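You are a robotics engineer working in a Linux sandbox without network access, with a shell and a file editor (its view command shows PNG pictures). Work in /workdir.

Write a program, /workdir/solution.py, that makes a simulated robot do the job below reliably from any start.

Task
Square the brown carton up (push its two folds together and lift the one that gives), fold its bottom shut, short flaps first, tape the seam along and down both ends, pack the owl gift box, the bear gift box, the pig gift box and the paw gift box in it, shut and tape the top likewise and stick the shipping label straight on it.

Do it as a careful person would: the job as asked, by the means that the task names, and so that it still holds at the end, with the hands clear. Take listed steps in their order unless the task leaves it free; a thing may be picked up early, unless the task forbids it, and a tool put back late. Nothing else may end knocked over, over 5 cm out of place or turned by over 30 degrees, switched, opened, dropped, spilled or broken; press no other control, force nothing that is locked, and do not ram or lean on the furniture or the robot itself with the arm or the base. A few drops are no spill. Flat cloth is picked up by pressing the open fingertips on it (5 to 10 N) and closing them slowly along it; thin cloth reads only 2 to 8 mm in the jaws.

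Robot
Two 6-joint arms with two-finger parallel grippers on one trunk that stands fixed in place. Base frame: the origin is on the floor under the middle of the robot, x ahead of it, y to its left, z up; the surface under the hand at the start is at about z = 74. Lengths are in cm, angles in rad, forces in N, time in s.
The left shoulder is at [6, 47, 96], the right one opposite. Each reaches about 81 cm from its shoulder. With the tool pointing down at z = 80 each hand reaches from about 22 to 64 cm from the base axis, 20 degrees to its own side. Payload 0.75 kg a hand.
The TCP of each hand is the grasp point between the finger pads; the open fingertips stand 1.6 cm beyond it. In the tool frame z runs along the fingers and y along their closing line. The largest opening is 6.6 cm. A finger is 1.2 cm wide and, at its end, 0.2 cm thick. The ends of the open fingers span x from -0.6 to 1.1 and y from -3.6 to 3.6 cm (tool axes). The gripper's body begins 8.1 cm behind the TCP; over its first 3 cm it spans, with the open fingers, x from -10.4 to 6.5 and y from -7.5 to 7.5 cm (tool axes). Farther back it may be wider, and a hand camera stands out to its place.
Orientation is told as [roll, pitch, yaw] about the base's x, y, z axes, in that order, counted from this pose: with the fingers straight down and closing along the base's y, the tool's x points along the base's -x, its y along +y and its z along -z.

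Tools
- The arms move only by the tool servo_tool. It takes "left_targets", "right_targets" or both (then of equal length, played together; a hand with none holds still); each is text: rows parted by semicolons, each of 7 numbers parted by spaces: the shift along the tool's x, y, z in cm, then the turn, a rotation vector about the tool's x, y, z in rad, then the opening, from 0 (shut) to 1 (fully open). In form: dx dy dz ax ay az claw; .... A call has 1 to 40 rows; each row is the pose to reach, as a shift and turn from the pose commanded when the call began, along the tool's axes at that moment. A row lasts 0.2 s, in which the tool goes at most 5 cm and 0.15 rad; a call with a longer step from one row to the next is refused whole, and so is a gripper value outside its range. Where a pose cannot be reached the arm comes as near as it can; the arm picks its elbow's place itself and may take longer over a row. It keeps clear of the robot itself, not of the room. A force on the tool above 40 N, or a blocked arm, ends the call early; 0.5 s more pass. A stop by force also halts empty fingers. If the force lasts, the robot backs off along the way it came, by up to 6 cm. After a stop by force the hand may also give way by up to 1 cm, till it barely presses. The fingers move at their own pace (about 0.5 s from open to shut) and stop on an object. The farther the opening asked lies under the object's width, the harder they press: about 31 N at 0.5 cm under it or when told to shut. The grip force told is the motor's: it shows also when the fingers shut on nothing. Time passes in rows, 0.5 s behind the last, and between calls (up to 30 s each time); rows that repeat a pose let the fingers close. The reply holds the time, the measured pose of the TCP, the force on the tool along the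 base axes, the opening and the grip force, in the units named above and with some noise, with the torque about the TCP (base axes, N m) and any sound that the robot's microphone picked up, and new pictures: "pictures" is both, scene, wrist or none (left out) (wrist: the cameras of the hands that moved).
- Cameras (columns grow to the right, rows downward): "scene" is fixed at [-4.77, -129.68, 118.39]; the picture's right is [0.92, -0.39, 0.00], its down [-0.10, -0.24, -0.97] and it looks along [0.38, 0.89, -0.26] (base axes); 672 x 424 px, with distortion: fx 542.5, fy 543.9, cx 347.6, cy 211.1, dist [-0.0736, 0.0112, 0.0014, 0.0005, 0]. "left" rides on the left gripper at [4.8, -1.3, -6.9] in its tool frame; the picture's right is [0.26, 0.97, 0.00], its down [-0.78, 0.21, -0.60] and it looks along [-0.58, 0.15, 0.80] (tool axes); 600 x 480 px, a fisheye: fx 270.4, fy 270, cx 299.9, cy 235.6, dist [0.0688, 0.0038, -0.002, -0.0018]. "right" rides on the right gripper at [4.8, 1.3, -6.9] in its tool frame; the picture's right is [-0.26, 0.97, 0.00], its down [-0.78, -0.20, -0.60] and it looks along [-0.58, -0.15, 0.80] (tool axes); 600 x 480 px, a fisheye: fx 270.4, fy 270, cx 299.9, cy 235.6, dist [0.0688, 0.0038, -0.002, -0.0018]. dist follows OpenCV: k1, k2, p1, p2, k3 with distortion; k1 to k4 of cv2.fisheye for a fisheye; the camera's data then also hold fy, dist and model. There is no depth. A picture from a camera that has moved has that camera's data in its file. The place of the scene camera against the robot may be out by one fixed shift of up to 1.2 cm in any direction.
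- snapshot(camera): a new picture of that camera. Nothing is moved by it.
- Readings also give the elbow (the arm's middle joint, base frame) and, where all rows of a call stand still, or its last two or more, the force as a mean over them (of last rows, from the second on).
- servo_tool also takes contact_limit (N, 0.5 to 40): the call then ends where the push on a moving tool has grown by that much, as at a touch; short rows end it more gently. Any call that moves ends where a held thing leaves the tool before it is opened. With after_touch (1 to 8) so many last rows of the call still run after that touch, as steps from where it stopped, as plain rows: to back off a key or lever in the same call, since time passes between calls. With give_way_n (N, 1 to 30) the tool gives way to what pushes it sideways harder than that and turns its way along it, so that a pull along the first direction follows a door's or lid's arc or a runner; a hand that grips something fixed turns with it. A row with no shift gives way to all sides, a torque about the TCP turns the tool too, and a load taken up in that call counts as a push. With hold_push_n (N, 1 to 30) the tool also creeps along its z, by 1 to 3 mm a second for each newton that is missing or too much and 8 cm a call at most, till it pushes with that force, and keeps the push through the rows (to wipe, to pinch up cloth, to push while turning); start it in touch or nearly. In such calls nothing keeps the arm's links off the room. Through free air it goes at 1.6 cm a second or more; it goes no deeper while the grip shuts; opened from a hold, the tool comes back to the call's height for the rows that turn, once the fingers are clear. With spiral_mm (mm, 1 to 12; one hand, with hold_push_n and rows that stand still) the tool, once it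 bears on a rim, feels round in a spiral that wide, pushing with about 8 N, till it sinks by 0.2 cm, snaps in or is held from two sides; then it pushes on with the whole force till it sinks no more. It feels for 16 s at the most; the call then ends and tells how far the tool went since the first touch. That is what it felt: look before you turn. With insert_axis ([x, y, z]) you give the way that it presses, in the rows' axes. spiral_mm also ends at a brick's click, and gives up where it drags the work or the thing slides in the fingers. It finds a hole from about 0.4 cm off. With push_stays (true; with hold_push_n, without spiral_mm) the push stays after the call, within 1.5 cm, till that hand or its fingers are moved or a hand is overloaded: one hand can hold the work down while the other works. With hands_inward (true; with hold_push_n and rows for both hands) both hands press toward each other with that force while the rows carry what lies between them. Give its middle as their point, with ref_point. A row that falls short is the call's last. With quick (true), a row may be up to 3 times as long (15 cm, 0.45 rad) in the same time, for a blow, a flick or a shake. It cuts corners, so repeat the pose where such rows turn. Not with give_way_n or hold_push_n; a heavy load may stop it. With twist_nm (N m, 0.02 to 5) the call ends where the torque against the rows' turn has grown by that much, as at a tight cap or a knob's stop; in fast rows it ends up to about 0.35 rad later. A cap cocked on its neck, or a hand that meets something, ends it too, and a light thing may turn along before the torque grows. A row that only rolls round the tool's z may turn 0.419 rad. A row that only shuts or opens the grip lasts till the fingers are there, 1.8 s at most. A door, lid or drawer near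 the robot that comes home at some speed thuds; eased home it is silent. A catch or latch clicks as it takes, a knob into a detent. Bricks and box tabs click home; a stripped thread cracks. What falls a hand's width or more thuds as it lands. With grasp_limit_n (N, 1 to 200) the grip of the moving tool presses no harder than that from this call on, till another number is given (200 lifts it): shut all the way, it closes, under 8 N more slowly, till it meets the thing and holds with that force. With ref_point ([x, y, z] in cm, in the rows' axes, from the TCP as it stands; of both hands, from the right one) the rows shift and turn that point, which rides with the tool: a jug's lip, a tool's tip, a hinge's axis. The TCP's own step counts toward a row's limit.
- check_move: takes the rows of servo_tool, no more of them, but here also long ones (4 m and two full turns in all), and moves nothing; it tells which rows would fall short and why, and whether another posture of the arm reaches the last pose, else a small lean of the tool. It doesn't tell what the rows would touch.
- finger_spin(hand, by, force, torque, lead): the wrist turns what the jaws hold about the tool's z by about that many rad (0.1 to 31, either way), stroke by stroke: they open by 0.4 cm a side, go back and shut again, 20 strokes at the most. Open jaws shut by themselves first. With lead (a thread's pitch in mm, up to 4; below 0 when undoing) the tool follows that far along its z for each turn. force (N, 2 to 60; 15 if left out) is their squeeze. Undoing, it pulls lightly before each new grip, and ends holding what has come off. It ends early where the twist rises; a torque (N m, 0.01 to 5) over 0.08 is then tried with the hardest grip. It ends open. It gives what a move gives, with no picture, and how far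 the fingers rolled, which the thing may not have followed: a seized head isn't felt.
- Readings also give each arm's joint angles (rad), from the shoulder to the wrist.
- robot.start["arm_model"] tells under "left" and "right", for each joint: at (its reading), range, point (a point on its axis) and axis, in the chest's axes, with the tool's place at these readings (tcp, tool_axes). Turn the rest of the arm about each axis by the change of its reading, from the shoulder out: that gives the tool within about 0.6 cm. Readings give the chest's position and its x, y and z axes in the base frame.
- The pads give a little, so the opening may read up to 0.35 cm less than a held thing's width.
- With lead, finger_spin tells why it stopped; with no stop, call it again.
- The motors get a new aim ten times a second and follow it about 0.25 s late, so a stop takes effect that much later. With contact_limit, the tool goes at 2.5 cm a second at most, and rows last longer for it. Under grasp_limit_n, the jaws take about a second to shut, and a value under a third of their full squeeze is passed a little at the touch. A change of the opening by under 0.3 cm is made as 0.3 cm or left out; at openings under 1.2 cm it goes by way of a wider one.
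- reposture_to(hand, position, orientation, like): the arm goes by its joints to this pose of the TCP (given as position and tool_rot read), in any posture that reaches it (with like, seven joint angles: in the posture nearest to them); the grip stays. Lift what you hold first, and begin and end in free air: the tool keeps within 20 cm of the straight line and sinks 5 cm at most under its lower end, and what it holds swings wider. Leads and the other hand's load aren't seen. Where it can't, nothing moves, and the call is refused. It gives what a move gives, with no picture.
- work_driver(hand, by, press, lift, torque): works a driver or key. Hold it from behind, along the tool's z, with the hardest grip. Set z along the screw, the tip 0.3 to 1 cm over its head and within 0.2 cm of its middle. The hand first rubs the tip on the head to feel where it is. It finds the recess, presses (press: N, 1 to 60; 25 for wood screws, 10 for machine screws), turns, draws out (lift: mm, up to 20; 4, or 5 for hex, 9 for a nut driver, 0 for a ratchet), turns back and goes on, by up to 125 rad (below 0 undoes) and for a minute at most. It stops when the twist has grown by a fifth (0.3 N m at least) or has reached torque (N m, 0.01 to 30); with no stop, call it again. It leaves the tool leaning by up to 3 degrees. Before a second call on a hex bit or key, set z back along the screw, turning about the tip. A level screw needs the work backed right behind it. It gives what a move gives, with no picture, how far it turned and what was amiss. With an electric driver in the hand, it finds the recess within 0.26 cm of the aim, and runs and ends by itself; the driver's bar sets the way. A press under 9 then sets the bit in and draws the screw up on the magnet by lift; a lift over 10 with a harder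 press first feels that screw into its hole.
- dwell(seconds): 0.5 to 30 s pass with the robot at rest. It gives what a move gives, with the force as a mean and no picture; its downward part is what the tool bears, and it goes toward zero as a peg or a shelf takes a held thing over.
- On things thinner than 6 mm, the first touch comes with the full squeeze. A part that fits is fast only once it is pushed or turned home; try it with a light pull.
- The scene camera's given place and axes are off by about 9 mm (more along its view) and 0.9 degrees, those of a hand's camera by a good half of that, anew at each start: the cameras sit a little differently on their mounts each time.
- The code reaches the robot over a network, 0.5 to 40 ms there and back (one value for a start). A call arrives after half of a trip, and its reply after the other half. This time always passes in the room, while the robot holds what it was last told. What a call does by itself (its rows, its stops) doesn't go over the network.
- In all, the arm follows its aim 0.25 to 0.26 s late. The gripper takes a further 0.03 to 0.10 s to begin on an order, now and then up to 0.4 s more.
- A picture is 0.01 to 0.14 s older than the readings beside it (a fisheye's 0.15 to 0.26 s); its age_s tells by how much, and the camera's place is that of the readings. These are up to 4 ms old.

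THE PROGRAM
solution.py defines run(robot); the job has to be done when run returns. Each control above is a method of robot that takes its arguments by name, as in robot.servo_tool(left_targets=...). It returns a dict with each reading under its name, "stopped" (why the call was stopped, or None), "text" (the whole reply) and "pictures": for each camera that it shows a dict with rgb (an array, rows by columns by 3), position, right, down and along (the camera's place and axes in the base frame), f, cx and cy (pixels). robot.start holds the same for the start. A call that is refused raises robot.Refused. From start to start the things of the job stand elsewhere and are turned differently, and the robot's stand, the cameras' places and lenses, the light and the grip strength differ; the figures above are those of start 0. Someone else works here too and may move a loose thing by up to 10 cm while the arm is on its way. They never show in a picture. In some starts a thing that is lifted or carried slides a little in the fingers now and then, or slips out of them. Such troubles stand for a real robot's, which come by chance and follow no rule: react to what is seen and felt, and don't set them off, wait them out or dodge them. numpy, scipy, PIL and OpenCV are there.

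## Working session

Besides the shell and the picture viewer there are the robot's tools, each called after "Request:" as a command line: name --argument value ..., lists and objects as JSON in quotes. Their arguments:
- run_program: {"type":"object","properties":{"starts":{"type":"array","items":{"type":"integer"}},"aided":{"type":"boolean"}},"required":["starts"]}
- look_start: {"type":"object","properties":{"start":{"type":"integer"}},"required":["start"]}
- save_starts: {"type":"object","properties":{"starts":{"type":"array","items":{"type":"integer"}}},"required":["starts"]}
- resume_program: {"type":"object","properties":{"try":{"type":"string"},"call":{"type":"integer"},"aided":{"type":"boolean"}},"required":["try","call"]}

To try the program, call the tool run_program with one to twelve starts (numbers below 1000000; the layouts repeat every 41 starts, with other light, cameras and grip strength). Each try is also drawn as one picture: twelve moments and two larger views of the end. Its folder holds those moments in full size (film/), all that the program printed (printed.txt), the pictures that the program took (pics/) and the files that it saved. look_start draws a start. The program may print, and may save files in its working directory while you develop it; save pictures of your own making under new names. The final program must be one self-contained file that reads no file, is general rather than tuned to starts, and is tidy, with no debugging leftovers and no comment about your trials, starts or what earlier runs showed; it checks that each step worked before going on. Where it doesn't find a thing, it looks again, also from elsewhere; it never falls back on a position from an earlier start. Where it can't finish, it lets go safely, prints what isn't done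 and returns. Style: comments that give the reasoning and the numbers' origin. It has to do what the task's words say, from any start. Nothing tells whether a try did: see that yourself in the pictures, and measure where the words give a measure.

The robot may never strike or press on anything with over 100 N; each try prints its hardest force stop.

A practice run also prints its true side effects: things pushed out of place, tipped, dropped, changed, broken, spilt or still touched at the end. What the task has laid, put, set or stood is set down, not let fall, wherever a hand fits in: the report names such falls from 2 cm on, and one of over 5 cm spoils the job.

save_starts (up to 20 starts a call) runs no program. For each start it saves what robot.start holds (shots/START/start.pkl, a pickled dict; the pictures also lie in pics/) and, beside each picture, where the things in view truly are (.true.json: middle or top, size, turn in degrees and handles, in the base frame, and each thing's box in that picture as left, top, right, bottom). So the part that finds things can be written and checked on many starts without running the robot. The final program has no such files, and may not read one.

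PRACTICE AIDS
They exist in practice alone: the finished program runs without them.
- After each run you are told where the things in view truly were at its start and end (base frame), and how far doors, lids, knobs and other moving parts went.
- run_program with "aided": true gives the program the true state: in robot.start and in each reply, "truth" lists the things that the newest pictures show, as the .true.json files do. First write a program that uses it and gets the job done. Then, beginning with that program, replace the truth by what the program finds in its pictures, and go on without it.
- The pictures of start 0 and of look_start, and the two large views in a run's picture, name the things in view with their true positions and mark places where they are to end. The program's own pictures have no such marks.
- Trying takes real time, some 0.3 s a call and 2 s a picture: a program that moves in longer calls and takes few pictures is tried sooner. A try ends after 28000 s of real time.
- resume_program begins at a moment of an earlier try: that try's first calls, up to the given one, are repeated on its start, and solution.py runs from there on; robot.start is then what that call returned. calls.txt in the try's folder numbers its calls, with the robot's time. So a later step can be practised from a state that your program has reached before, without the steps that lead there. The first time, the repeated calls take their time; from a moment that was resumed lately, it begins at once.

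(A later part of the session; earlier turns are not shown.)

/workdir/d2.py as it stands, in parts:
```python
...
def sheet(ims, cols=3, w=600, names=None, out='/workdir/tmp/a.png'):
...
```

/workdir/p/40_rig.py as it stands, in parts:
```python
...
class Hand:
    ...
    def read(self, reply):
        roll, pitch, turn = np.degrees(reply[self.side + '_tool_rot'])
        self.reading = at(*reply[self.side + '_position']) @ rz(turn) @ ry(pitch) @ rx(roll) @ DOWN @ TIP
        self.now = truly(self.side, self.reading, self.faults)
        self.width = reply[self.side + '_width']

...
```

```bash
cd /workdir && cat p/80_job.py
```

```text
# ==== The job =====================================================================================

GIFT_SQUEEZE = 10  # holds a gift box, and doesn't dent it
PAT = -6 * Z  # sticks the label, and hardly bends the flap under it
HOLD_DOWN = -18 * Z  # flattens both long flaps, and keeps the carton from sliding under the gun


# What a hand holds, how wide the fingers stand on it, and how it is put down safely.
Held = namedtuple('Held', 'name thing width put_down')


class Job:
    def __init__(self, robot):
        self.scene = Scene()
        self.things, self.rig = self.scene.things, Rig(robot, self.scene)
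        self.eyes = Eyes(self.rig)
        self.squaring = self.taping = self.packing = self.packer = self.needed = self.gun_home = None
        self.higher = 0.0
        self.held, self.troubles = {}, (Trouble, robot.Refused)

    @property
    def carton(self):
        return self.things['carton']

    @carton.setter
    def carton(self, carton):
        self.things['carton'] = carton

    def approach(self, name, planner, *claws, alone=True):
        """Takes the hands to the starts of their plans and looks again from there, since a thing
        may be moved while they are on their way. Returns the plans, put right by that look."""
        for _ in range(3):
            before, plans = self.things[name].pose, planner(self.things[name])
            plans = [plans] if isinstance(plans, Plan) else plans
            expect(least_room(plans) > -1.5, f'there is no room for the hands at the {name}')
            sides = [plan.side for plan in plans]
            self.rig.rest(*(side for side in SIDES if alone and side not in sides))
            for plan, claw in sorted(zip(plans, claws), key=lambda pair: self.rig.rests(pair[0].side)):
                self.rig.travel(plan.side, plan.path[0], claw)
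            if not self.eyes.glance(name, *sides, 'scene'):
                self.eyes.find(name, sides[0])
            elif near(before, self.things[name].pose, 1.5, 6):
                shift = self.things[name].pose @ inv(before)
                return [plan._replace(path=shift @ plan.path) for plan in plans]
        raise Trouble(f'the {name} is not where it seemed to be')

    def carry(self, side, name, put_down):
        hand, thing = self.rig.hands[side], self.things.pop(name)
        hand.hold(thing, inv(thing.pose) @ hand.now)
        self.held[side] = Held(name, thing, hand.width, partial(put_down, side))

    def see_load(self, side, *cameras):
        name, thing, width, _ = self.held[side]
        grip = self.eyes.grip_on(side, name, thing, side, *cameras)
        expect(self.rig.hands[side].width > width / 2, f'the {name} has slipped out')
        return grip

    def release(self, side, claw, thing=None):
        hand, held = self.rig.hands[side], self.held.pop(side)
        self.things[held.name] = thing or held.thing.but(pose=hand.now @ inv(hand.load.grip))
        hand.load = Load()
        self.rig.grip(side, claw)

    def lower(self, side):
        """Sets the load down on the table under the hand."""
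        hand = self.rig.hands[side]
        bulk = moved(hand.now, hand.load.bulk)
        self.rig.move({side: [at(z=TABLE - (bulk[:, 2] - 0.6 * bulk[:, 3]).min()) @ hand.now]}, 5)
        self.release(side, 0.6)
        self.rig.back_off(side)

    # ---- Making room

    def lay_out(self):
        """Chooses where each step is done as if the gift boxes weren't there."""
        clear = self.scene.without(*GIFT_SIZES)
        self.taping, plans = choose_taping_spot(clear)
        self.squaring, opening = choose_squaring_spot(clear, self.carton, self.taping)
        for self.packer in SIDES:  # the left hand is nearer to the boxes, the right one to the carton
            self.packing, packing = choose_packing_spot(clear, self.taping, self.packer)
            if least_room(packing[:len(GIFT_SIZES)]) > 0.3:
                break
        cartons = (self.taping, self.packing.but(pose=self.packing.pose @ at(2)), self.packing,
                   Flat(self.squaring.pose @ at(0, 7)))
        bulk = np.vstack([plan.swept.reshape(-1, 5) for plan in plans + opening + packing]
                         + [moved(carton.pose, carton.bulk) for carton in cartons])
        self.needed = bulk[bulk[:, 2] - bulk[:, 3] < TABLE + 7]

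    def in_the_way(self, name):
        gift = self.things[name]
        later = self.scene.without(carton=self.packing)
        return (gap_between(moved(gift.pose, gift.bulk), self.needed) < 2
                or plan_take_gift(later, name, self.packer).cost > 1.5)

    def make_room(self):
        """A box that the packing hand can't take is first passed to it by the other one."""
        ways = list(itertools.product(SLOTS, SIDES))
        while ways := [way for way in ways if self.in_the_way(way[0])]:
            name, side = min(ways, key=lambda way: (
                plan_take_gift(self.scene, *way).cost + 3 * (way[1] != self.packer)))
            self.take_gift(name, side)
            self.park_gift(side)
            ways = [way for way in ways if way not in ((name, side), (name, OTHER[self.packer]))]

    def take_gift(self, name, side, carton=None):
        rig, hand = self.rig, self.rig.hands[side]
        plan, = self.approach(name, lambda _: plan_take_gift(self.scene, name, side, carton), 1.0)
        before = self.things[name].pose
        rig.glide({side: plan.path[1:2]})
        expect(self.eyes.glance(name, side) and near(before, self.things[name].pose, 1.5, 10),
               f'the {name} box is not under the hand')
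        goal = self.things[name].pose @ inv(before) @ plan.path[2]
        rig.move({side: [goal @ at(z=-4), goal]}, 4, contact_limit=12)
        expect(near(hand.now, goal, 0.9, 5), f'a finger met the {name} box')
        expect(4.3 < rig.grip(side, 0, GIFT_SQUEEZE) < 5.9, f'the {name} box is not in the fingers')
        self.carry(side, name, self.park_gift)
        rig.move({side: plan_lift(self.scene, hand).path})

    def park_gift(self, side):
        rig, gift = self.rig, self.held[side].thing
        plan = plan_park_gift(self.scene.without(later=self.packing), gift, side, rig.hands[side].load.grip,
                              self.needed, self.packer)
        spot = plan.path[-1] @ inv(rig.hands[side].load.grip)
        rig.travel(side, plan.path[0])
        grip = self.see_load(side)
        rig.move({side: at(z=vec(2, -0.2)) @ spot @ grip}, 5)
        self.release(side, 1.0, gift.but(pose=spot))
        rig.glide({side: [spot @ grip @ at(z=-8)]})

    # ---- Squaring up

    def drag(self, goal):
        rig = self.rig
        for _ in range(4):
            if near(self.carton.pose, goal.pose, 2, 6):
                return
            plan, = self.approach('carton', lambda carton: plan_drag(self.scene, carton, goal), 1.0)
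            sunk = rig.press(RIGHT, plan.path[1], -10 * Z) @ inv(plan.path[1])
            way = place(plan.path[-2]) - place(plan.path[1])
            pull = 4 * way / max(norm(way), 4) - 10 * Z  # the table's friction is about 4 N
            rig.move({RIGHT: [*(Push(sunk @ pose, pull) for pose in plan.path[1:-1]),
                              Push(sunk @ plan.path[-2], -10 * Z), *plan.path[-2:]]}, 5)
            self.carton = goal
            self.eyes.find('carton', RIGHT, 30, 80)

    def touch_table(self, side, pose):
        """How much higher than thought the fingertips meet the table, starting from this pose."""
        self.rig.glide({side: [at(z=1.5) @ pose]}, 5)
        expect(self.rig.move({side: [at(z=-2.5) @ pose]}, 2, contact_limit=5), 'the table is not felt')
        return self.rig.hands[side].now[2, 3] - pose[2, 3]

    def raise_walls(self):
        """The left fingertips stand on the table as a stop. The right ones push the other fold
        toward them and lift it, then lead it round, pressing toward its crease to stay on it.

        The push opens the carton only if it meets the edge of the upper layer, which is 0.35 cm
        thick. The way in which a try fails tells whether the next must be higher or lower.
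        """
        rig = self.rig
        left, right = self.approach('carton', lambda carton: plan_square(self.scene, *flattened(carton)), 0, 0)
        flat, risen = flattened(self.carton)
        turn = flat.pose[:3, :3]
        stop = at(z=self.touch_table(LEFT, left.path[1])) @ left.path[2]
        beside, fold = at(z=self.touch_table(RIGHT, right.path[1]) + self.higher) @ right.path[2:4]
        rig.glide({RIGHT: [at(z=1) @ beside, beside]}, 4)
        rig.move({LEFT: [stop, Push(stop, -8 * Z)], RIGHT: [fold]}, 3)

        def pushes(angle, more=0):
            squeeze = np.interp(angle, (10, 30, 80, 110, OVERBEND), (14, 9, 8, 8, 3)) + more
            spoke = vec(0, cos(angle), -sin(angle))
            diagonal = 2 * WIDTH * spoke + 2 * LENGTH * Y
            force = squeeze * diagonal / norm(diagonal) + np.interp(angle, (10, 80), (0, 8)) * spoke
            return (Push(stop, turn @ (0, -0.5 * squeeze, -8)),
                    Push(at(*turn @ place(on_arc(angle) - on_arc(risen))) @ fold, turn @ force))

        def squeeze_along(angles, more=0):
            """Tells how far apart the folds are then."""
            rig.move(dict(zip(SIDES, zip(*(pushes(angle, more) for angle in np.maximum(angles, risen))))), 3)
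            if rig.right.miss @ turn @ Y > 2:
                self.higher -= 0.17
                raise Trouble('the fingertips slipped over the fold')
            return apart(rig.left.now, rig.right.now)[0]

        # At 30 degrees the folds are 1.3 cm nearer to each other, unless the carton only tilts.
        shut = squeeze_along([risen]) - 0.6
        if squeeze_along((7, 14, 22, 30)) > shut and risen < 10 and squeeze_along([30], 7) > shut:
            squeeze_along((22, 14, 7, risen), -3)
            self.higher += 0.17
            raise Trouble('the carton does not open')
        squeeze_along(range(40, 81, 10))
        self.carton = raised(Flat(flat.pose @ at(0, 1)), 90)
        rig.move({LEFT: [stop, *left.path[3:]]})
        rig.move({RIGHT: [pushes(angle)[1] for angle in np.linspace(90, OVERBEND, 5)]}, 4)
        rig.wait(15)
        rig.move({RIGHT: [Push(pose, force * share) for share, (_, (pose, force)) in
                          zip((0.6, 0.4, 0.3, 0.2, 0), map(pushes, (125, 115, 105, 95, 85)))]}, 3)
        rig.glide({RIGHT: [at(*turn @ (0, -4, 4)) @ rig.right.aim]})

    def see_walls(self):
        """How far the short walls have risen."""
        flat, _ = flattened(self.carton)
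        shapes = [flat, *(raised(flat, angle) for angle in (20, 40, 60, 80))]
        flat, risen = flattened(self.eyes.find('carton', RIGHT, 30, 60, shapes))
        if risen < 10:
            self.carton = flat
        return risen

    def square_up(self):
        for enough in (83, 83, 78, 78):  # folding the flaps draws the last few degrees straight
            if self.see_walls() > enough:
                return
            if isinstance(self.carton, Flat):
                self.drag(self.squaring)
            self.raise_walls()
        raise Trouble('the carton does not stay square')

    def stand_up(self):
        rig = self.rig
        plan, = self.approach('carton', lambda tube: plan_stand(self.scene, tube, self.taping), 0.9)
        rig.move({RIGHT: plan.path[1:2]}, 5)
        self.pinch(RIGHT)
        rig.move({RIGHT: plan.path[2:-1]})
        self.release(RIGHT, 0.6, self.taping)
        rig.glide({RIGHT: plan.path[-1:]})

    def pinch(self, side):
        if not 0.1 < self.rig.grip(side, 0) < 0.7:
            self.rig.grip(side, 0.6)
            raise Trouble('the flap is not in the fingers')
        self.carry(side, 'carton', self.lower)

    # ---- Folding

    def slide(self, side, goal, leaving=None):
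        """`leaving` is the way out for the other hand, if that is still at the carton."""
        rig, beside = self.rig, self.rig.hands[OTHER[side]].bulk() if leaving else NOTHING
        plan, = self.approach('carton', lambda carton: plan_slide(self.scene, carton, goal, side, beside),
                              0.6, alone=not leaving)
        rig.move({side: plan.path[1:2]}, 6)
        self.pinch(side)
        if leaving:
            rig.glide(leaving)
        rig.move({side: plan.path[2:-1]}, 6)
        self.release(side, 0.6)
        rig.glide({side: plan.path[-1:]})

    def lead_to(self, goal, within=1.5):
        for _ in range(4):
            carton = self.eyes.find('carton', LEFT)
            goal = carton.standing(*place(goal.pose)[:2], yaw(goal.pose))
            if near(carton.pose, goal.pose, within, 3.3 * within):
                return
            self.slide(RIGHT, goal)
        raise Trouble('the carton does not get to its place')

    def bend(self, pair, angle, seconds, rest):
        """Holds a pair of flaps at an angle until their creases have set, to come to `rest`."""
        plans = self.approach('carton', lambda carton: plan_bend(self.scene, carton, pair, angle), 0, 0)
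        ways = {}
        for plan in plans:
            steps = np.diff(place(plan.path), axis=0)
            forces = steps / norm(steps)[:, None] * np.clip(np.arange(len(steps)) * 1.5 - 1.5, 0, 4)[:, None]
            ways[plan.side] = list(map(Push, plan.path[1:], forces))
        self.rig.move(ways, 5)
        expect(all(norm(hand.miss) < 2 for hand in self.rig.hands.values()), 'a flap is jammed')
        self.rig.wait(seconds)
        self.rig.glide({plan.side: plan.path[::-1] for plan in plans})
        before, self.carton = self.carton, self.carton.with_flaps(pair, rest)
        missed = [before, *(before.with_flaps([flap], rest) for flap in pair)] if angle > 0 else []
        return self.eyes.find('carton', LEFT, or_else=missed).flaps[list(pair)].mean()

    def fold_short(self):
        """The long flaps jam on short ones that stand more than about 6 degrees open."""
        self.lead_to(self.taping)
        for more in (0, 6, 12):
            if self.bend(SHORT, SHORT_FOLD + more, 25, 90) > 85:
                return
        raise Trouble('the short flaps spring open')

    def fold_long(self):
        self.eyes.find('carton', LEFT)
        expect(self.bend(LONG, LONG_FOLD, 20, 53) > 42, 'the long flaps spring open')

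    # ---- Taping

    def take_gun(self):
        rig = self.rig
        self.eyes.find('gun', RIGHT, 24, 80)
        plan, = self.approach('gun', partial(plan_take_gun, self.scene), 0.8)
        rig.move({RIGHT: plan.path[1:]}, 6)
        expect(1.4 < rig.grip(RIGHT, 0) < 2.6, 'the handle is not in the fingers')
        self.gun_home = self.gun_home or self.things['gun']
        self.carry(RIGHT, 'gun', partial(self.put_gun_back, inv(self.things['gun'].pose) @ rig.right.now))
        rig.move({RIGHT: [at(z=16) @ rig.right.aim]})
        rig.wait(2)

    def put_gun_back(self, first_grip, side):
        """Nose first; then the handle is lowered, and swivels back in the fingers."""
        def way(grip):
            share, nose = np.linspace(1, 0, 7), at(24.3, 0, -Gun.HEIGHT)
            swivel = max(to_steps(first_grip @ inv(grip))[4], 0)
            return self.gun_home.pose @ nose @ ry(share * swivel) @ inv(nose) @ blend(first_grip, grip, share)

        rig, hand = self.rig, self.rig.hands[side]
        rig.travel(side, at(z=8) @ way(hand.load.grip)[0])
        rig.move({side: way(self.see_load(side, 'scene'))}, 6)
        self.release(side, 0.8, self.gun_home)
        self.gun_home = None
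        rig.glide({side: [at(z=13) @ hand.aim]})

    def tape(self):
        rig = self.rig
        self.take_gun()
        holds = plan_hold(self.scene, self.carton)
        rig.travel(LEFT, holds[0].path[0], 1.0)
        expect(self.eyes.glance('carton', LEFT, 'scene'), 'the carton is not seen')
        holds = plan_hold(self.scene, self.carton)
        rig.move({LEFT: holds[0].path[:1]})
        rig.press(LEFT, holds[0].path[1], HOLD_DOWN, 1.2)
        self.carton = self.carton.with_flaps(range(4), 90)
        self.eyes.glance('carton', LEFT, 'scene')
        frame = self.carton.pose
        rig.travel(RIGHT, frame @ gun_at(*TAPE_START[0, :3]) @ self.see_load(RIGHT, 'scene'))
        grip = self.see_load(RIGHT, 'scene')

        def roll(keys, speed=3):
            """The left hand pushes back, so that the carton doesn't slide."""
            along = np.outer(keys[:, 3], frame[:3, 0])
            rig.move({LEFT: [Push(rig.left.aim, HOLD_DOWN - 0.6 * force) for force in along],
                      RIGHT: list(map(Push, frame @ gun_at(*keys.T[:3]) @ grip, along + keys[:, 4:] * Z))}, speed)

        roll(TAPE_START, 4)
        roll(TAPE_UP)
        rig.move({LEFT: [rig.left.aim, at(z=5) @ rig.left.aim]})
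        rig.left.claw = 0
        rig.move({LEFT: holds[1].path[:1]})
        rig.press(LEFT, holds[1].path[1], HOLD_DOWN)
        roll(TAPE_ON)
        rig.heard = ''
        for key in TAPE_CUT:
            if 'snap' not in rig.heard:
                roll(key[None], 4)
        roll(TAPE_OFF, 8)
        rig.glide({LEFT: [rig.left.aim, holds[1].path[0]]})
        rig.rest(LEFT)
        self.held[RIGHT].put_down()
        expect(self.eyes.sees_tape(RIGHT, -1) and self.eyes.sees_tape(LEFT, 1), 'the tape has not stuck all along')

    # ---- Turning over and packing

    def turn_over(self):
        """A long flap that the carton stands on locks the short ones if it leans in by only 2
        degrees. The left hand then sways the carton on them until both are out of the way."""
        rig = self.rig
        left, right = self.approach('carton', lambda carton: [
            plan_steady(self.scene, carton), plan_turn_over(self.scene, carton, self.packing)], 0, 0.45)
        along, across = self.carton.pose[:3, :2].T
        pinned = rig.press(LEFT, left.path[1], -12 * Z)
        rig.glide({RIGHT: right.path[1:2]})
        rig.move({RIGHT: [blend(*right.path[1:3], 0.45), Push(right.path[2], 5 * along)]}, 2.5)
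        for sway in (0.8, 1.6):
            if rig.right.miss @ along < -1:
                rig.move({LEFT: [Push(at(*y * across) @ pinned, -12 * Z) for y in (-sway, sway, 0)]}, 0.7)
        self.pinch(RIGHT)
        rig.move({RIGHT: right.path[2:3], LEFT: [pinned, left.path[0]]})
        rig.rest(LEFT)
        rig.move({RIGHT: right.path[3:-2]})
        self.release(RIGHT, 0.45, self.packing.with_flaps(SHORT + LONG, 0))
        # The inner finger is wedged between two flaps by now, and would take the carton along.
        self.slide(LEFT, self.packing, leaving={RIGHT: right.path[-2:]})

    def open_top(self):
        self.lead_to(self.packing)
        for pair in (LONG, SHORT):
            self.bend(pair, SPLAY[pair], 10, SPLAYED[pair[0]])

    def pack(self, name):
        rig, side, hand = self.rig, self.packer, self.rig.hands[self.packer]
        self.lead_to(self.packing, 3)
        self.take_gift(name, side, self.carton)
        for _ in range(2):
            rig.travel(side, plan_pack(self.scene, self.carton, name, side, hand.load.grip).path[0])
            self.see_load(side)
            # The box hides much of the carton, so this look only tells whether that was moved.
            before = self.carton
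            if self.eyes.glance('carton', side, 'scene') and near(before.pose, self.carton.pose, 1.2, 5):
                self.carton = before
        plan = plan_pack(self.scene, self.carton, name, side, hand.load.grip)
        expect(plan.room > -0.5, f'the hand does not get into the carton with the {name} box')
        rig.move({side: [*plan.path[:-1], at(z=-0.2) @ plan.path[-1]]}, 5)
        goal = self.carton.pose @ at(*slot(name)) @ rz(plan.choice.turn)
        self.release(side, min((hand.width + 1) / JAW, 1), self.held[side].thing.but(pose=goal))
        rig.glide({side: plan.path[-2::-1]}, 6)
        if not self.eyes.glance(name, side):
            self.eyes.find(name, side, 24, 85)
        expect(near(self.things[name].pose, goal, 1.5, 20), f'the {name} box is not in its place')
        del self.things[name]

    # ---- The label

    def take_label(self):
        """It is too thin to be felt in the fingers, so a look at the feeder has to tell."""
        rig = self.rig
        self.eyes.find('feeder', LEFT, 20)
        self.drag(choose_labelling_spot(self.scene, self.carton)[0])
        plan, = self.approach('feeder', partial(plan_take_label, self.scene), 0.5)
        rig.glide({LEFT: plan.path[1:2]}, 6)
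        rig.move({LEFT: plan.path[2:3]}, 3)
        rig.grip(LEFT, 0)
        rig.move({LEFT: plan.path[3:]}, 4)
        expect(not self.eyes.sees_paint('feeder', LEFT), 'the label has stayed on the feeder')
        rig.left.hold(Label, label_grip(plan.choice))

    def lay_label(self):
        """The right fingertips pin the label down, since its glue clings to the left ones."""
        rig, eyes = self.rig, self.eyes
        eyes.find('carton', RIGHT, 26, 80)
        rig.rest(RIGHT)
        plan = plan_lay_label(self.scene, self.carton, rig.left.load.grip)
        rig.travel(LEFT, plan.path[0])
        eyes.aim(RIGHT, Label(rig.left.now @ inv(rig.left.load.grip)).middle, 24, 70)
        grip = eyes.grip_on(LEFT, 'label', Label(None), RIGHT)
        eyes.glance('carton', RIGHT, 'scene')
        plan = plan_lay_label(self.scene, self.carton, grip)
        label = Label(label_spot(self.carton, plan.choice))
        rig.travel(LEFT, plan.path[0])
        rig.move({LEFT: plan.path[1:2]}, 3)
        pin = plan_pat(self.scene, label, [(0, 0)], plan.swept[1])
        rig.travel(RIGHT, pin.path[0], 0)
        rig.press(RIGHT, pin.path[1], PAT)
        self.things['label'], rig.left.load = label, Load()
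        rig.grip(LEFT, 0.2)
        rig.glide({LEFT: plan.path[2:]}, 4)
        rig.glide({RIGHT: [rig.right.aim, pin.path[0]]})

    def pat_label(self):
        rig, spots = self.rig, lattice((-4.2, 0, 4.2), (-2.4, 2.4))
        plan, = self.approach('label', lambda label: plan_pat(self.scene, label, spots), 0)
        sunk = rig.press(RIGHT, plan.path[1], PAT) @ inv(plan.path[1])
        pats = [key for spot in sunk @ plan.path[1:]
                for key in (at(z=1.5) @ spot, spot, Push(spot, PAT), spot, at(z=1.5) @ spot)]
        rig.glide({RIGHT: [*pats[3:], at(z=6) @ pats[-1]]}, 5)
        self.eyes.find('label', RIGHT, 24, 80)
        self.eyes.glance('carton', RIGHT, 'scene')
        lies = inv(self.carton.pose) @ self.things['label'].pose
        corners = np.abs(apply(lies, Label.outline[:, 0]))[:, :2]
        expect(abs(wrap(yaw(lies), 180)) < 8 and (corners < (LENGTH + BOARD, WIDTH + BOARD)).all(),
               'the label does not lie straight on the top')

    # ---- All of it

    def steps(self):
        def closing(end):
            return [(f'fold the short {end} flaps', self.fold_short),
                    (f'fold the long {end} flaps', self.fold_long), (f'tape the {end}', self.tape)]

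        return [('find the things', self.eyes.survey), ('lay the work out', self.lay_out),
                ('make room', self.make_room), ('square the carton up', self.square_up),
                ('stand it up', self.stand_up), *closing('bottom'), ('turn it over', self.turn_over),
                ('open its top', self.open_top),
                *((f'pack the {name} gift box', partial(self.pack, name)) for name in SLOTS),
                *closing('top'), ('take the label', self.take_label),
                ('lay the label on', self.lay_label), ('press the label down', self.pat_label)]

    def let_go(self):
        """Takes the hands out of a step that went wrong, and puts down what they hold."""
        rig = self.rig
        rig.wait(1.5)
        for side in (RIGHT, LEFT):
            if side in self.held and rig.hands[side].width < self.held[side].width / 2:
                self.release(side, 1.0)
            if side not in self.held or self.held[side].name != 'carton':
                with suppress(*self.troubles):
                    rig.back_off(side)
        for held in list(self.held.values()):
            held.put_down()

    def attempt(self, title, step):
        for _ in range(3):
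            try:
                step()
                return True
            except self.troubles as trouble:
                print(f'Could not {title}: {trouble}')
            with suppress(*self.troubles):
                self.let_go()
            if self.held:
                break
        return False


def run(robot):
    job = Job(robot)
    steps = job.steps()
    while steps and job.attempt(*steps[0]):
        del steps[0]
    if not job.held:
        job.attempt('take the hands away', partial(job.rig.rest, *SIDES))
    print('Not done: ' + '; '.join(title for title, _ in steps) if steps else 'Done.')
```

```bash
cd /workdir && export OMP_NUM_THREADS=1 OPENBLAS_NUM_THREADS=1 && sed -n 120,200p d2.py && cat > tmp/t.py <<'E'
exec(open('d2.py').read())
d='runs/084_start26/pics/'
sheet([d+f for f in ('342_scene.png','345_scene.png','357_scene.png','343_right.png','346_right.png','356_right.png')],3,500)
E
python3 tmp/t.py; cat p/40_rig.py
```

```text
    return E, C['T']
def look_at(r, k, L=None):
    """(eyes, views, before, after, true, look) of a logged look"""
    L = L or log_of(r); F = pickle.load(open(rdir(r) + '/crc.pkl', 'rb')); l = L['looks'][k]; V = []
    for c, crc, pose in l['views']: v = View(c, picture(F[crc]), l['arms']); v.pose = pose; V.append(v)
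    E = object.__new__(Eyes); E.scene = SimpleNamespace(blocks=lambda *a: [Block(*b) for b in l['others']], things={l['name']: thaw(l['before'])}); E.casts = l['casts']
    E.rig = SimpleNamespace(random=np.random.default_rng(0), wait=lambda s: 0, hands={s: SimpleNamespace(now=l.get('tip')) for s in SIDES}); E.view = lambda c: [v for v in V if v.camera == c][0]
    return E, V, thaw(l['before']), thaw(l['after']), thaw(l['true']), l
def looks_sheet(r, ks, w=450, cols=4):
    ims = []
    for k in ks:
        E, V, b, a, t, l = look_at(r, k); ims += [show(v, a, t)[::-1, ::-1] if v.camera in SIDES else show(v, a, t) for v in V]
    sheet(ims, cols, w)
def trace(r, t0, t1, side=RIGHT, F=np.eye(4), P=np.eye(4)):
    for rep, h in log_of(r)['calls']:
        if t0 <= rep['t'] <= t1:
            a, n, f = h[side]; R = F[:3, :3].T
            print(rep['t'], 'aim', place(inv(F) @ a @ P).round(1), 'miss', (R @ place((n - a) @ P)).round(1), '%.0f°' % apart(a, n)[1], 'F', (R @ f).round(), 'felt', -(R @ rep[side + '_wrist_force']).round(), rep.get('heard') or '')
def film(r, t):
    return min(glob.glob(rdir(r) + '/film/*'), key=lambda f: abs(float(f.split('_')[-1][:-5]) - t))
def legs(r, end='top', t0=0):
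    last = None
    for s in log_of(r)['shots']:
        if s['reply']['t'] < t0: continue
        v = tuple(round(s['T'].get(f'brown carton {n} {end} flap', {'now': np.nan})['now'], 1) for n in ('left', 'right', 'front', 'back'))
        if v != last: print(int(s['reply']['t']), v, end='; ')
        last = v
    print()

def freeze(x): return (type(x).__name__, {k: v for k, v in vars(x).items() if k != 'parts'}) if isinstance(x, Thing) else x
def dry_at(n, k):
    S = pickle.load(open(f'/workdir/tmp/dry{n}_{k}.pkl', 'rb')); job = Job(SimpleNamespace(Refused=KeyError, start=shot(n)[0]))
    job.things.update({k: thaw(v) for k, v in S['things'].items()}); job.scene.edge, job.scene.bare = S['map']
    for k, v in S['job'].items(): setattr(job, k, thaw(v))
    return job
# ==== Driving the arms ============================================================================
# The joints are springs with friction. Each is sent further than it is meant to go: by what its
# friction holds back, by what it sags, and by what a wanted push or a load bends it. The figures
# come from comparing commands with readings, in free air and pressing on the table.

FRICTION = vec(0.2, 0.63, 0.4, 0.3, 0.3, 0.3)
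SAG = vec(0, 0.23, 0.11, 0, 0, 0)
STIFFNESS = vec(6000, 24000, 22000, 7800, 3700, 1040)  # N cm for each radian
JAW = 6.6
REST = {side: at(30, -38 * MIRROR[side], 106) @ pointing(20 * MIRROR[side], 0) for side in SIDES}

# A waypoint with the force that the hand is to exert there.
Push = namedtuple('Push', 'pose force')
# What a hand carries, in the hand's frame; `contact` is the point with which it pushes.
Load = namedtuple('Load', 'bulk grip weight balance contact', defaults=[NOTHING, None, 0.0, 0 * Z, 0 * Z])


class Hand:
    """One hand: where it is meant to be (`aim`), was sent (`sent`) and is (`now`)."""

    def __init__(self, side, reply):
        self.side, self.load, self.faults = side, Load(), np.zeros(9)
        self.read(reply)
        self.claw = min(self.width / JAW, 1.0)
        self.halt()

    def read(self, reply):
        roll, pitch, turn = np.degrees(reply[self.side + '_tool_rot'])
        self.reading = at(*reply[self.side + '_position']) @ rz(turn) @ ry(pitch) @ rx(roll) @ DOWN @ TIP
        self.now = truly(self.side, self.reading, self.faults)
        self.width = reply[self.side + '_width']

    def correct(self, faults):
        self.faults = self.faults + faults
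        now = truly(self.side, self.reading, self.faults)
        self.aim, self.now = now @ inv(self.now) @ self.aim, now

    def halt(self):
        self.aim, self.sent = self.now, self.reading
        self.force, self.drag = 0 * Z, SAG / FRICTION

    @property
    def miss(self):
        return place((self.now - self.aim) @ at(*self.load.contact))

    def hold(self, thing, grip):
        self.load = Load(moved(inv(grip), thing.bulk), grip, thing.WEIGHT,
                         *apply(inv(grip), [thing.BALANCE, thing.CONTACT]))

    def trim(self, share):
        """Rows count from the robot's last command, which is never told. A hand that rests off
        its aim in free air shows that this lies elsewhere than thought."""
        self.sent = self.sent @ blend(at(), inv(self.aim) @ self.now, share)

    def bulk(self):
        return arm_bulk(self.side, posture(self.side, self.now)[0], self.claw, self.load.bulk)

    def commands(self, poses, forces):
        """What to send so that the hand passes through these poses with these forces."""
        joints = posture(self.side, at(*-self.faults[6:]) @ [self.aim, *poses])[0]
        drags = []
        for step in wrap(np.diff(joints, axis=0)):
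            self.drag = np.clip(self.drag + step / 0.23, -1, 1)
            drags.append(self.drag)
        joints = joints[1:]
        points = [self.load.contact, self.load.balance]
        nudged = tip_at(self.side, joints[:, None] + np.degrees(1e-4) * np.eye(6))
        levers = (apply(nudged, points) - apply(tip_at(self.side, joints), points)[:, None]) / 1e-4
        torques = np.einsum('njk,nk->nj', levers[:, :, 0], forces)
        torques += levers[:, :, 1, 2] * self.load.weight
        joints = joints - self.faults[:6] + FRICTION * drags - SAG + np.degrees(torques / STIFFNESS)
        return tip_at(self.side, np.clip(joints, JOINT_LOW, JOINT_HIGH))


class Rig:
    def __init__(self, robot, scene):
        self.robot, self.scene = robot, scene
        self.hands = {side: Hand(side, robot.start) for side in SIDES}
        self.left, self.right = self.hands.values()
        self.heard = ''
        self.random = np.random.default_rng(0)

    def take(self, reply):
        for hand in self.hands.values():
            hand.read(reply)
        self.heard += str(reply.get('heard', ''))
        return reply

    def wait(self, seconds):
        calls = int(np.ceil(seconds / 30))
        for _ in range(calls):
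            self.take(self.robot.dwell(seconds=max(seconds / calls, 0.5)))

    def send(self, commands, **limits):
        """Plays poses row by row. Tells whether a touch that was asked for ended them early."""
        for first in range(0, len(next(iter(commands.values()))), 40):
            rows = {}
            for side, poses in commands.items():
                hand, poses = self.hands[side], poses[first:first + 40]
                steps = to_steps(TIP @ inv(hand.sent) @ poses @ inv(TIP))
                rows[side + '_targets'] = '; '.join(
                    ' '.join('%.4f' % v for v in (*s[:3], *np.radians(s[3:]), hand.claw))
                    for s in steps)
                hand.sent = poses[-1]
            reply = self.take(self.robot.servo_tool(**rows, **limits))
            why = reply['stopped'] or next((key for key in reply if 'out of reach' in key), None)
            if why:
                touched = 'contact_limit' in limits and 'as much as was asked' in why
                for side in SIDES:
                    if side in commands or side + ' hand' in why:
                        self.hands[side].halt()
                expect(touched, why)
                return True
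        return False

    def move(self, ways, speed=8.0, stay=0, **limits):
        """Takes the hands straight from waypoint to waypoint, in step with each other.

        `ways` gives each hand its poses or pushes. A row lasts 0.2 s; in it a hand turns at most
        6.5 degrees and its push changes by at most 1.5 N, which bends the arm by up to 1.3 cm.
        """
        keys = {side: [Push(self.hands[side].aim, self.hands[side].force)]
                + [key if isinstance(key, Push) else Push(key, 0 * Z) for key in way]
                for side, way in ways.items()}
        poses, forces = ({side: [] for side in ways} for _ in range(2))
        for k in range(1, max(map(len, keys.values()))):
            legs = {side: (way[min(k, len(way)) - 1], way[min(k, len(way) - 1)])
                    for side, way in keys.items()}
            rows = max(max(*np.divide(apart(a.pose, b.pose), (0.2 * speed, min(0.7 * speed, 6.5))),
                           norm(b.force - a.force) / 1.5, 1) for a, b in legs.values())
            shares = np.linspace(0, 1, int(np.ceil(rows)) + 1)[1:]
            for side, (a, b) in legs.items():
                poses[side] += list(blend(a.pose, b.pose, shares))
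                forces[side] += list(a.force + np.outer(shares, b.force - a.force))
        commands = {}
        for side in ways:
            hand = self.hands[side]
            commands[side] = hand.commands(poses[side] + poses[side][-1:] * stay,
                                           np.array(forces[side] + forces[side][-1:] * stay))
            hand.aim, hand.force = keys[side][-1]
        # A trim, or friction that changes sides, may make a step too long for one row.
        legs = {side: list(zip([self.hands[side].sent, *way], way)) for side, way in commands.items()}
        rows = np.max([[np.divide(apart(*leg), (4.5, 8)) for leg in way] for way in legs.values()], (0, 2))
        return self.send({side: np.concatenate([blend(*leg, np.linspace(0, 1, int(n) + 2)[1:])
                                                for leg, n in zip(way, rows)])
                          for side, way in legs.items()}, **limits)

    def glide(self, ways, speed=8.0):
        """A move that ends in free air, where the hands can be trimmed."""
        self.move(ways, speed)
        for side in ways:
            hand = self.hands[side]
            if not near(hand.aim, hand.now, 1.5, 6):
                hand.trim(1)
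                self.move({side: [hand.aim]})
            hand.trim(0.6)

    def grip(self, side, claw, force=200):
        """Opens or shuts the fingers and tells the width at which they stand."""
        hand = self.hands[side]
        hand.claw = claw
        self.move({side: [Push(hand.aim, hand.force)]}, stay=3 if force == 200 else 7,
                  grasp_limit_n=force)
        return hand.width

    def press(self, side, pose, force, within=2.0):
        """Presses on a surface that is thought to lie at `pose`, and tells where it does lie.

        The arm is a spring, so the force is right only once the aim is where the hand is held.
        """
        hand, along, found = self.hands[side], force / norm(force), pose
        self.move({side: [Push(pose, hand.force if hand.force.any() else 0.3 * force), Push(pose, force)]}, 5)
        for _ in range(3):
            sunk = hand.miss @ along
            found = at(*sunk * along) @ found
            expect(apart(found, pose)[0] < within, f'the {side} hand met no surface where expected')
            self.move({side: [Push(found, force)]})
            if abs(hand.miss @ along) < 0.2:
                break
        return found

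    def travel(self, side, goal, claw=None):
        """Takes a hand to a pose in free air, round whatever is in the way."""
        hand = self.hands[side]
        route = self.route(hand, goal, hand.claw if claw is None else max(claw, hand.claw))
        if claw is not None:
            hand.claw = claw
        poses = []
        for first, last in zip(route, route[1:]):
            probe = tip_at(side, np.linspace(first, last, 21))
            rows = 20 * np.max(np.transpose(apart(probe[:-1], probe[1:])) / (3.4, 6.3))
            poses += list(tip_at(side, np.linspace(first, last, int(rows) + 2)[1:]))
        self.glide({side: poses}, 18)

    def route(self, hand, goal, claw):
        """Postures between which the joints can run evenly with 3 cm to spare, or near the two
        ends with as much as there is. Ways round are drawn at random, mostly with the arm raised."""
        side, load = hand.side, hand.load.bulk
        ends, span = posture(side, np.array([hand.aim, goal]))
        expect(joint_room(ends[1], span[1]) > -0.3, f'a pose is out of the {side} arm\'s reach')
        blocks, beside = self.scene.blocks(), self.hands[OTHER[side]].bulk()

        def spare(routes, samples):
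            joints = np.concatenate([np.linspace(routes[:, k], routes[:, k + 1], samples, axis=1)
                                     for k in range(routes.shape[1] - 1)], 1)
            bulk = arm_bulk(side, joints, claw, load)
            gaps = np.dstack([self.scene.gaps(bulk, blocks, bare=-1), gap_to_itself(bulk, load) + 2,
                              gap_between(bulk, beside) - 1])
            needed = 3.0
            for end in ([0], [-1]):
                gone = norm(bulk[..., :3] - bulk[:, end, :, :3]).max(-1, keepdims=True)
                needed = np.minimum(needed, gaps[:, end] + 0.15 * gone - 0.7)
            outward = apply(rz(-MIRROR[side] * joints[..., 0]) @ at(*-SHOULDER[side]) @ links(side, joints)[2], [0 * Z])
            return np.minimum(gaps - needed, outward[..., 0] - 6).min((1, 2))

        if spare(ends[None], 60)[0] >= 0:
            return ends
        nearest, most = None, -np.inf
        for spread in np.linspace(0.5, 2, 10):
            shares = np.sort(np.clip(self.random.uniform(-0.4, 1.4, (30, 2, 6)), 0, 1), 1)
            vias = ends[0] + shares * (ends[1] - ends[0])
            vias += spread * self.random.normal((0, -14, -6, 0, 0, 0), (6, 12, 14, 8, 12, 8), vias.shape)
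            routes = np.insert(np.clip(vias, JOINT_LOW + 6, JOINT_HIGH - 6), [0, 2], ends, axis=1)
            lengths = norm(np.diff(routes, axis=1) * (2, 2, 1.5, 1, 1, 0.7)).sum(1)
            rough = spare(routes, 8)
            for i in np.argsort(lengths - 1000 * np.minimum(rough, 0))[:3]:
                fine = spare(routes[[i]], 40)[0]
                if fine >= 0:
                    return routes[i]
                if fine > most:
                    nearest, most = routes[i], fine
        expect(most > -1.5, f'the {side} hand finds no free way')
        return nearest

    def back_off(self, side):
        """Out of whatever a hand was doing: back along its fingers, and up."""
        hand = self.hands[side]
        if hand.now[2, 3] < TABLE + 28:
            back = hand.now @ at(z=-5)
            self.move({side: [hand.now, back, at(z=8) @ back]}, 5)

    def rests(self, side):
        return near(self.hands[side].aim, REST[side], 3, 10)

    def rest(self, *sides):
        for side in sides:
            if not self.rests(side):
                self.travel(side, REST[side], 1.0)
```

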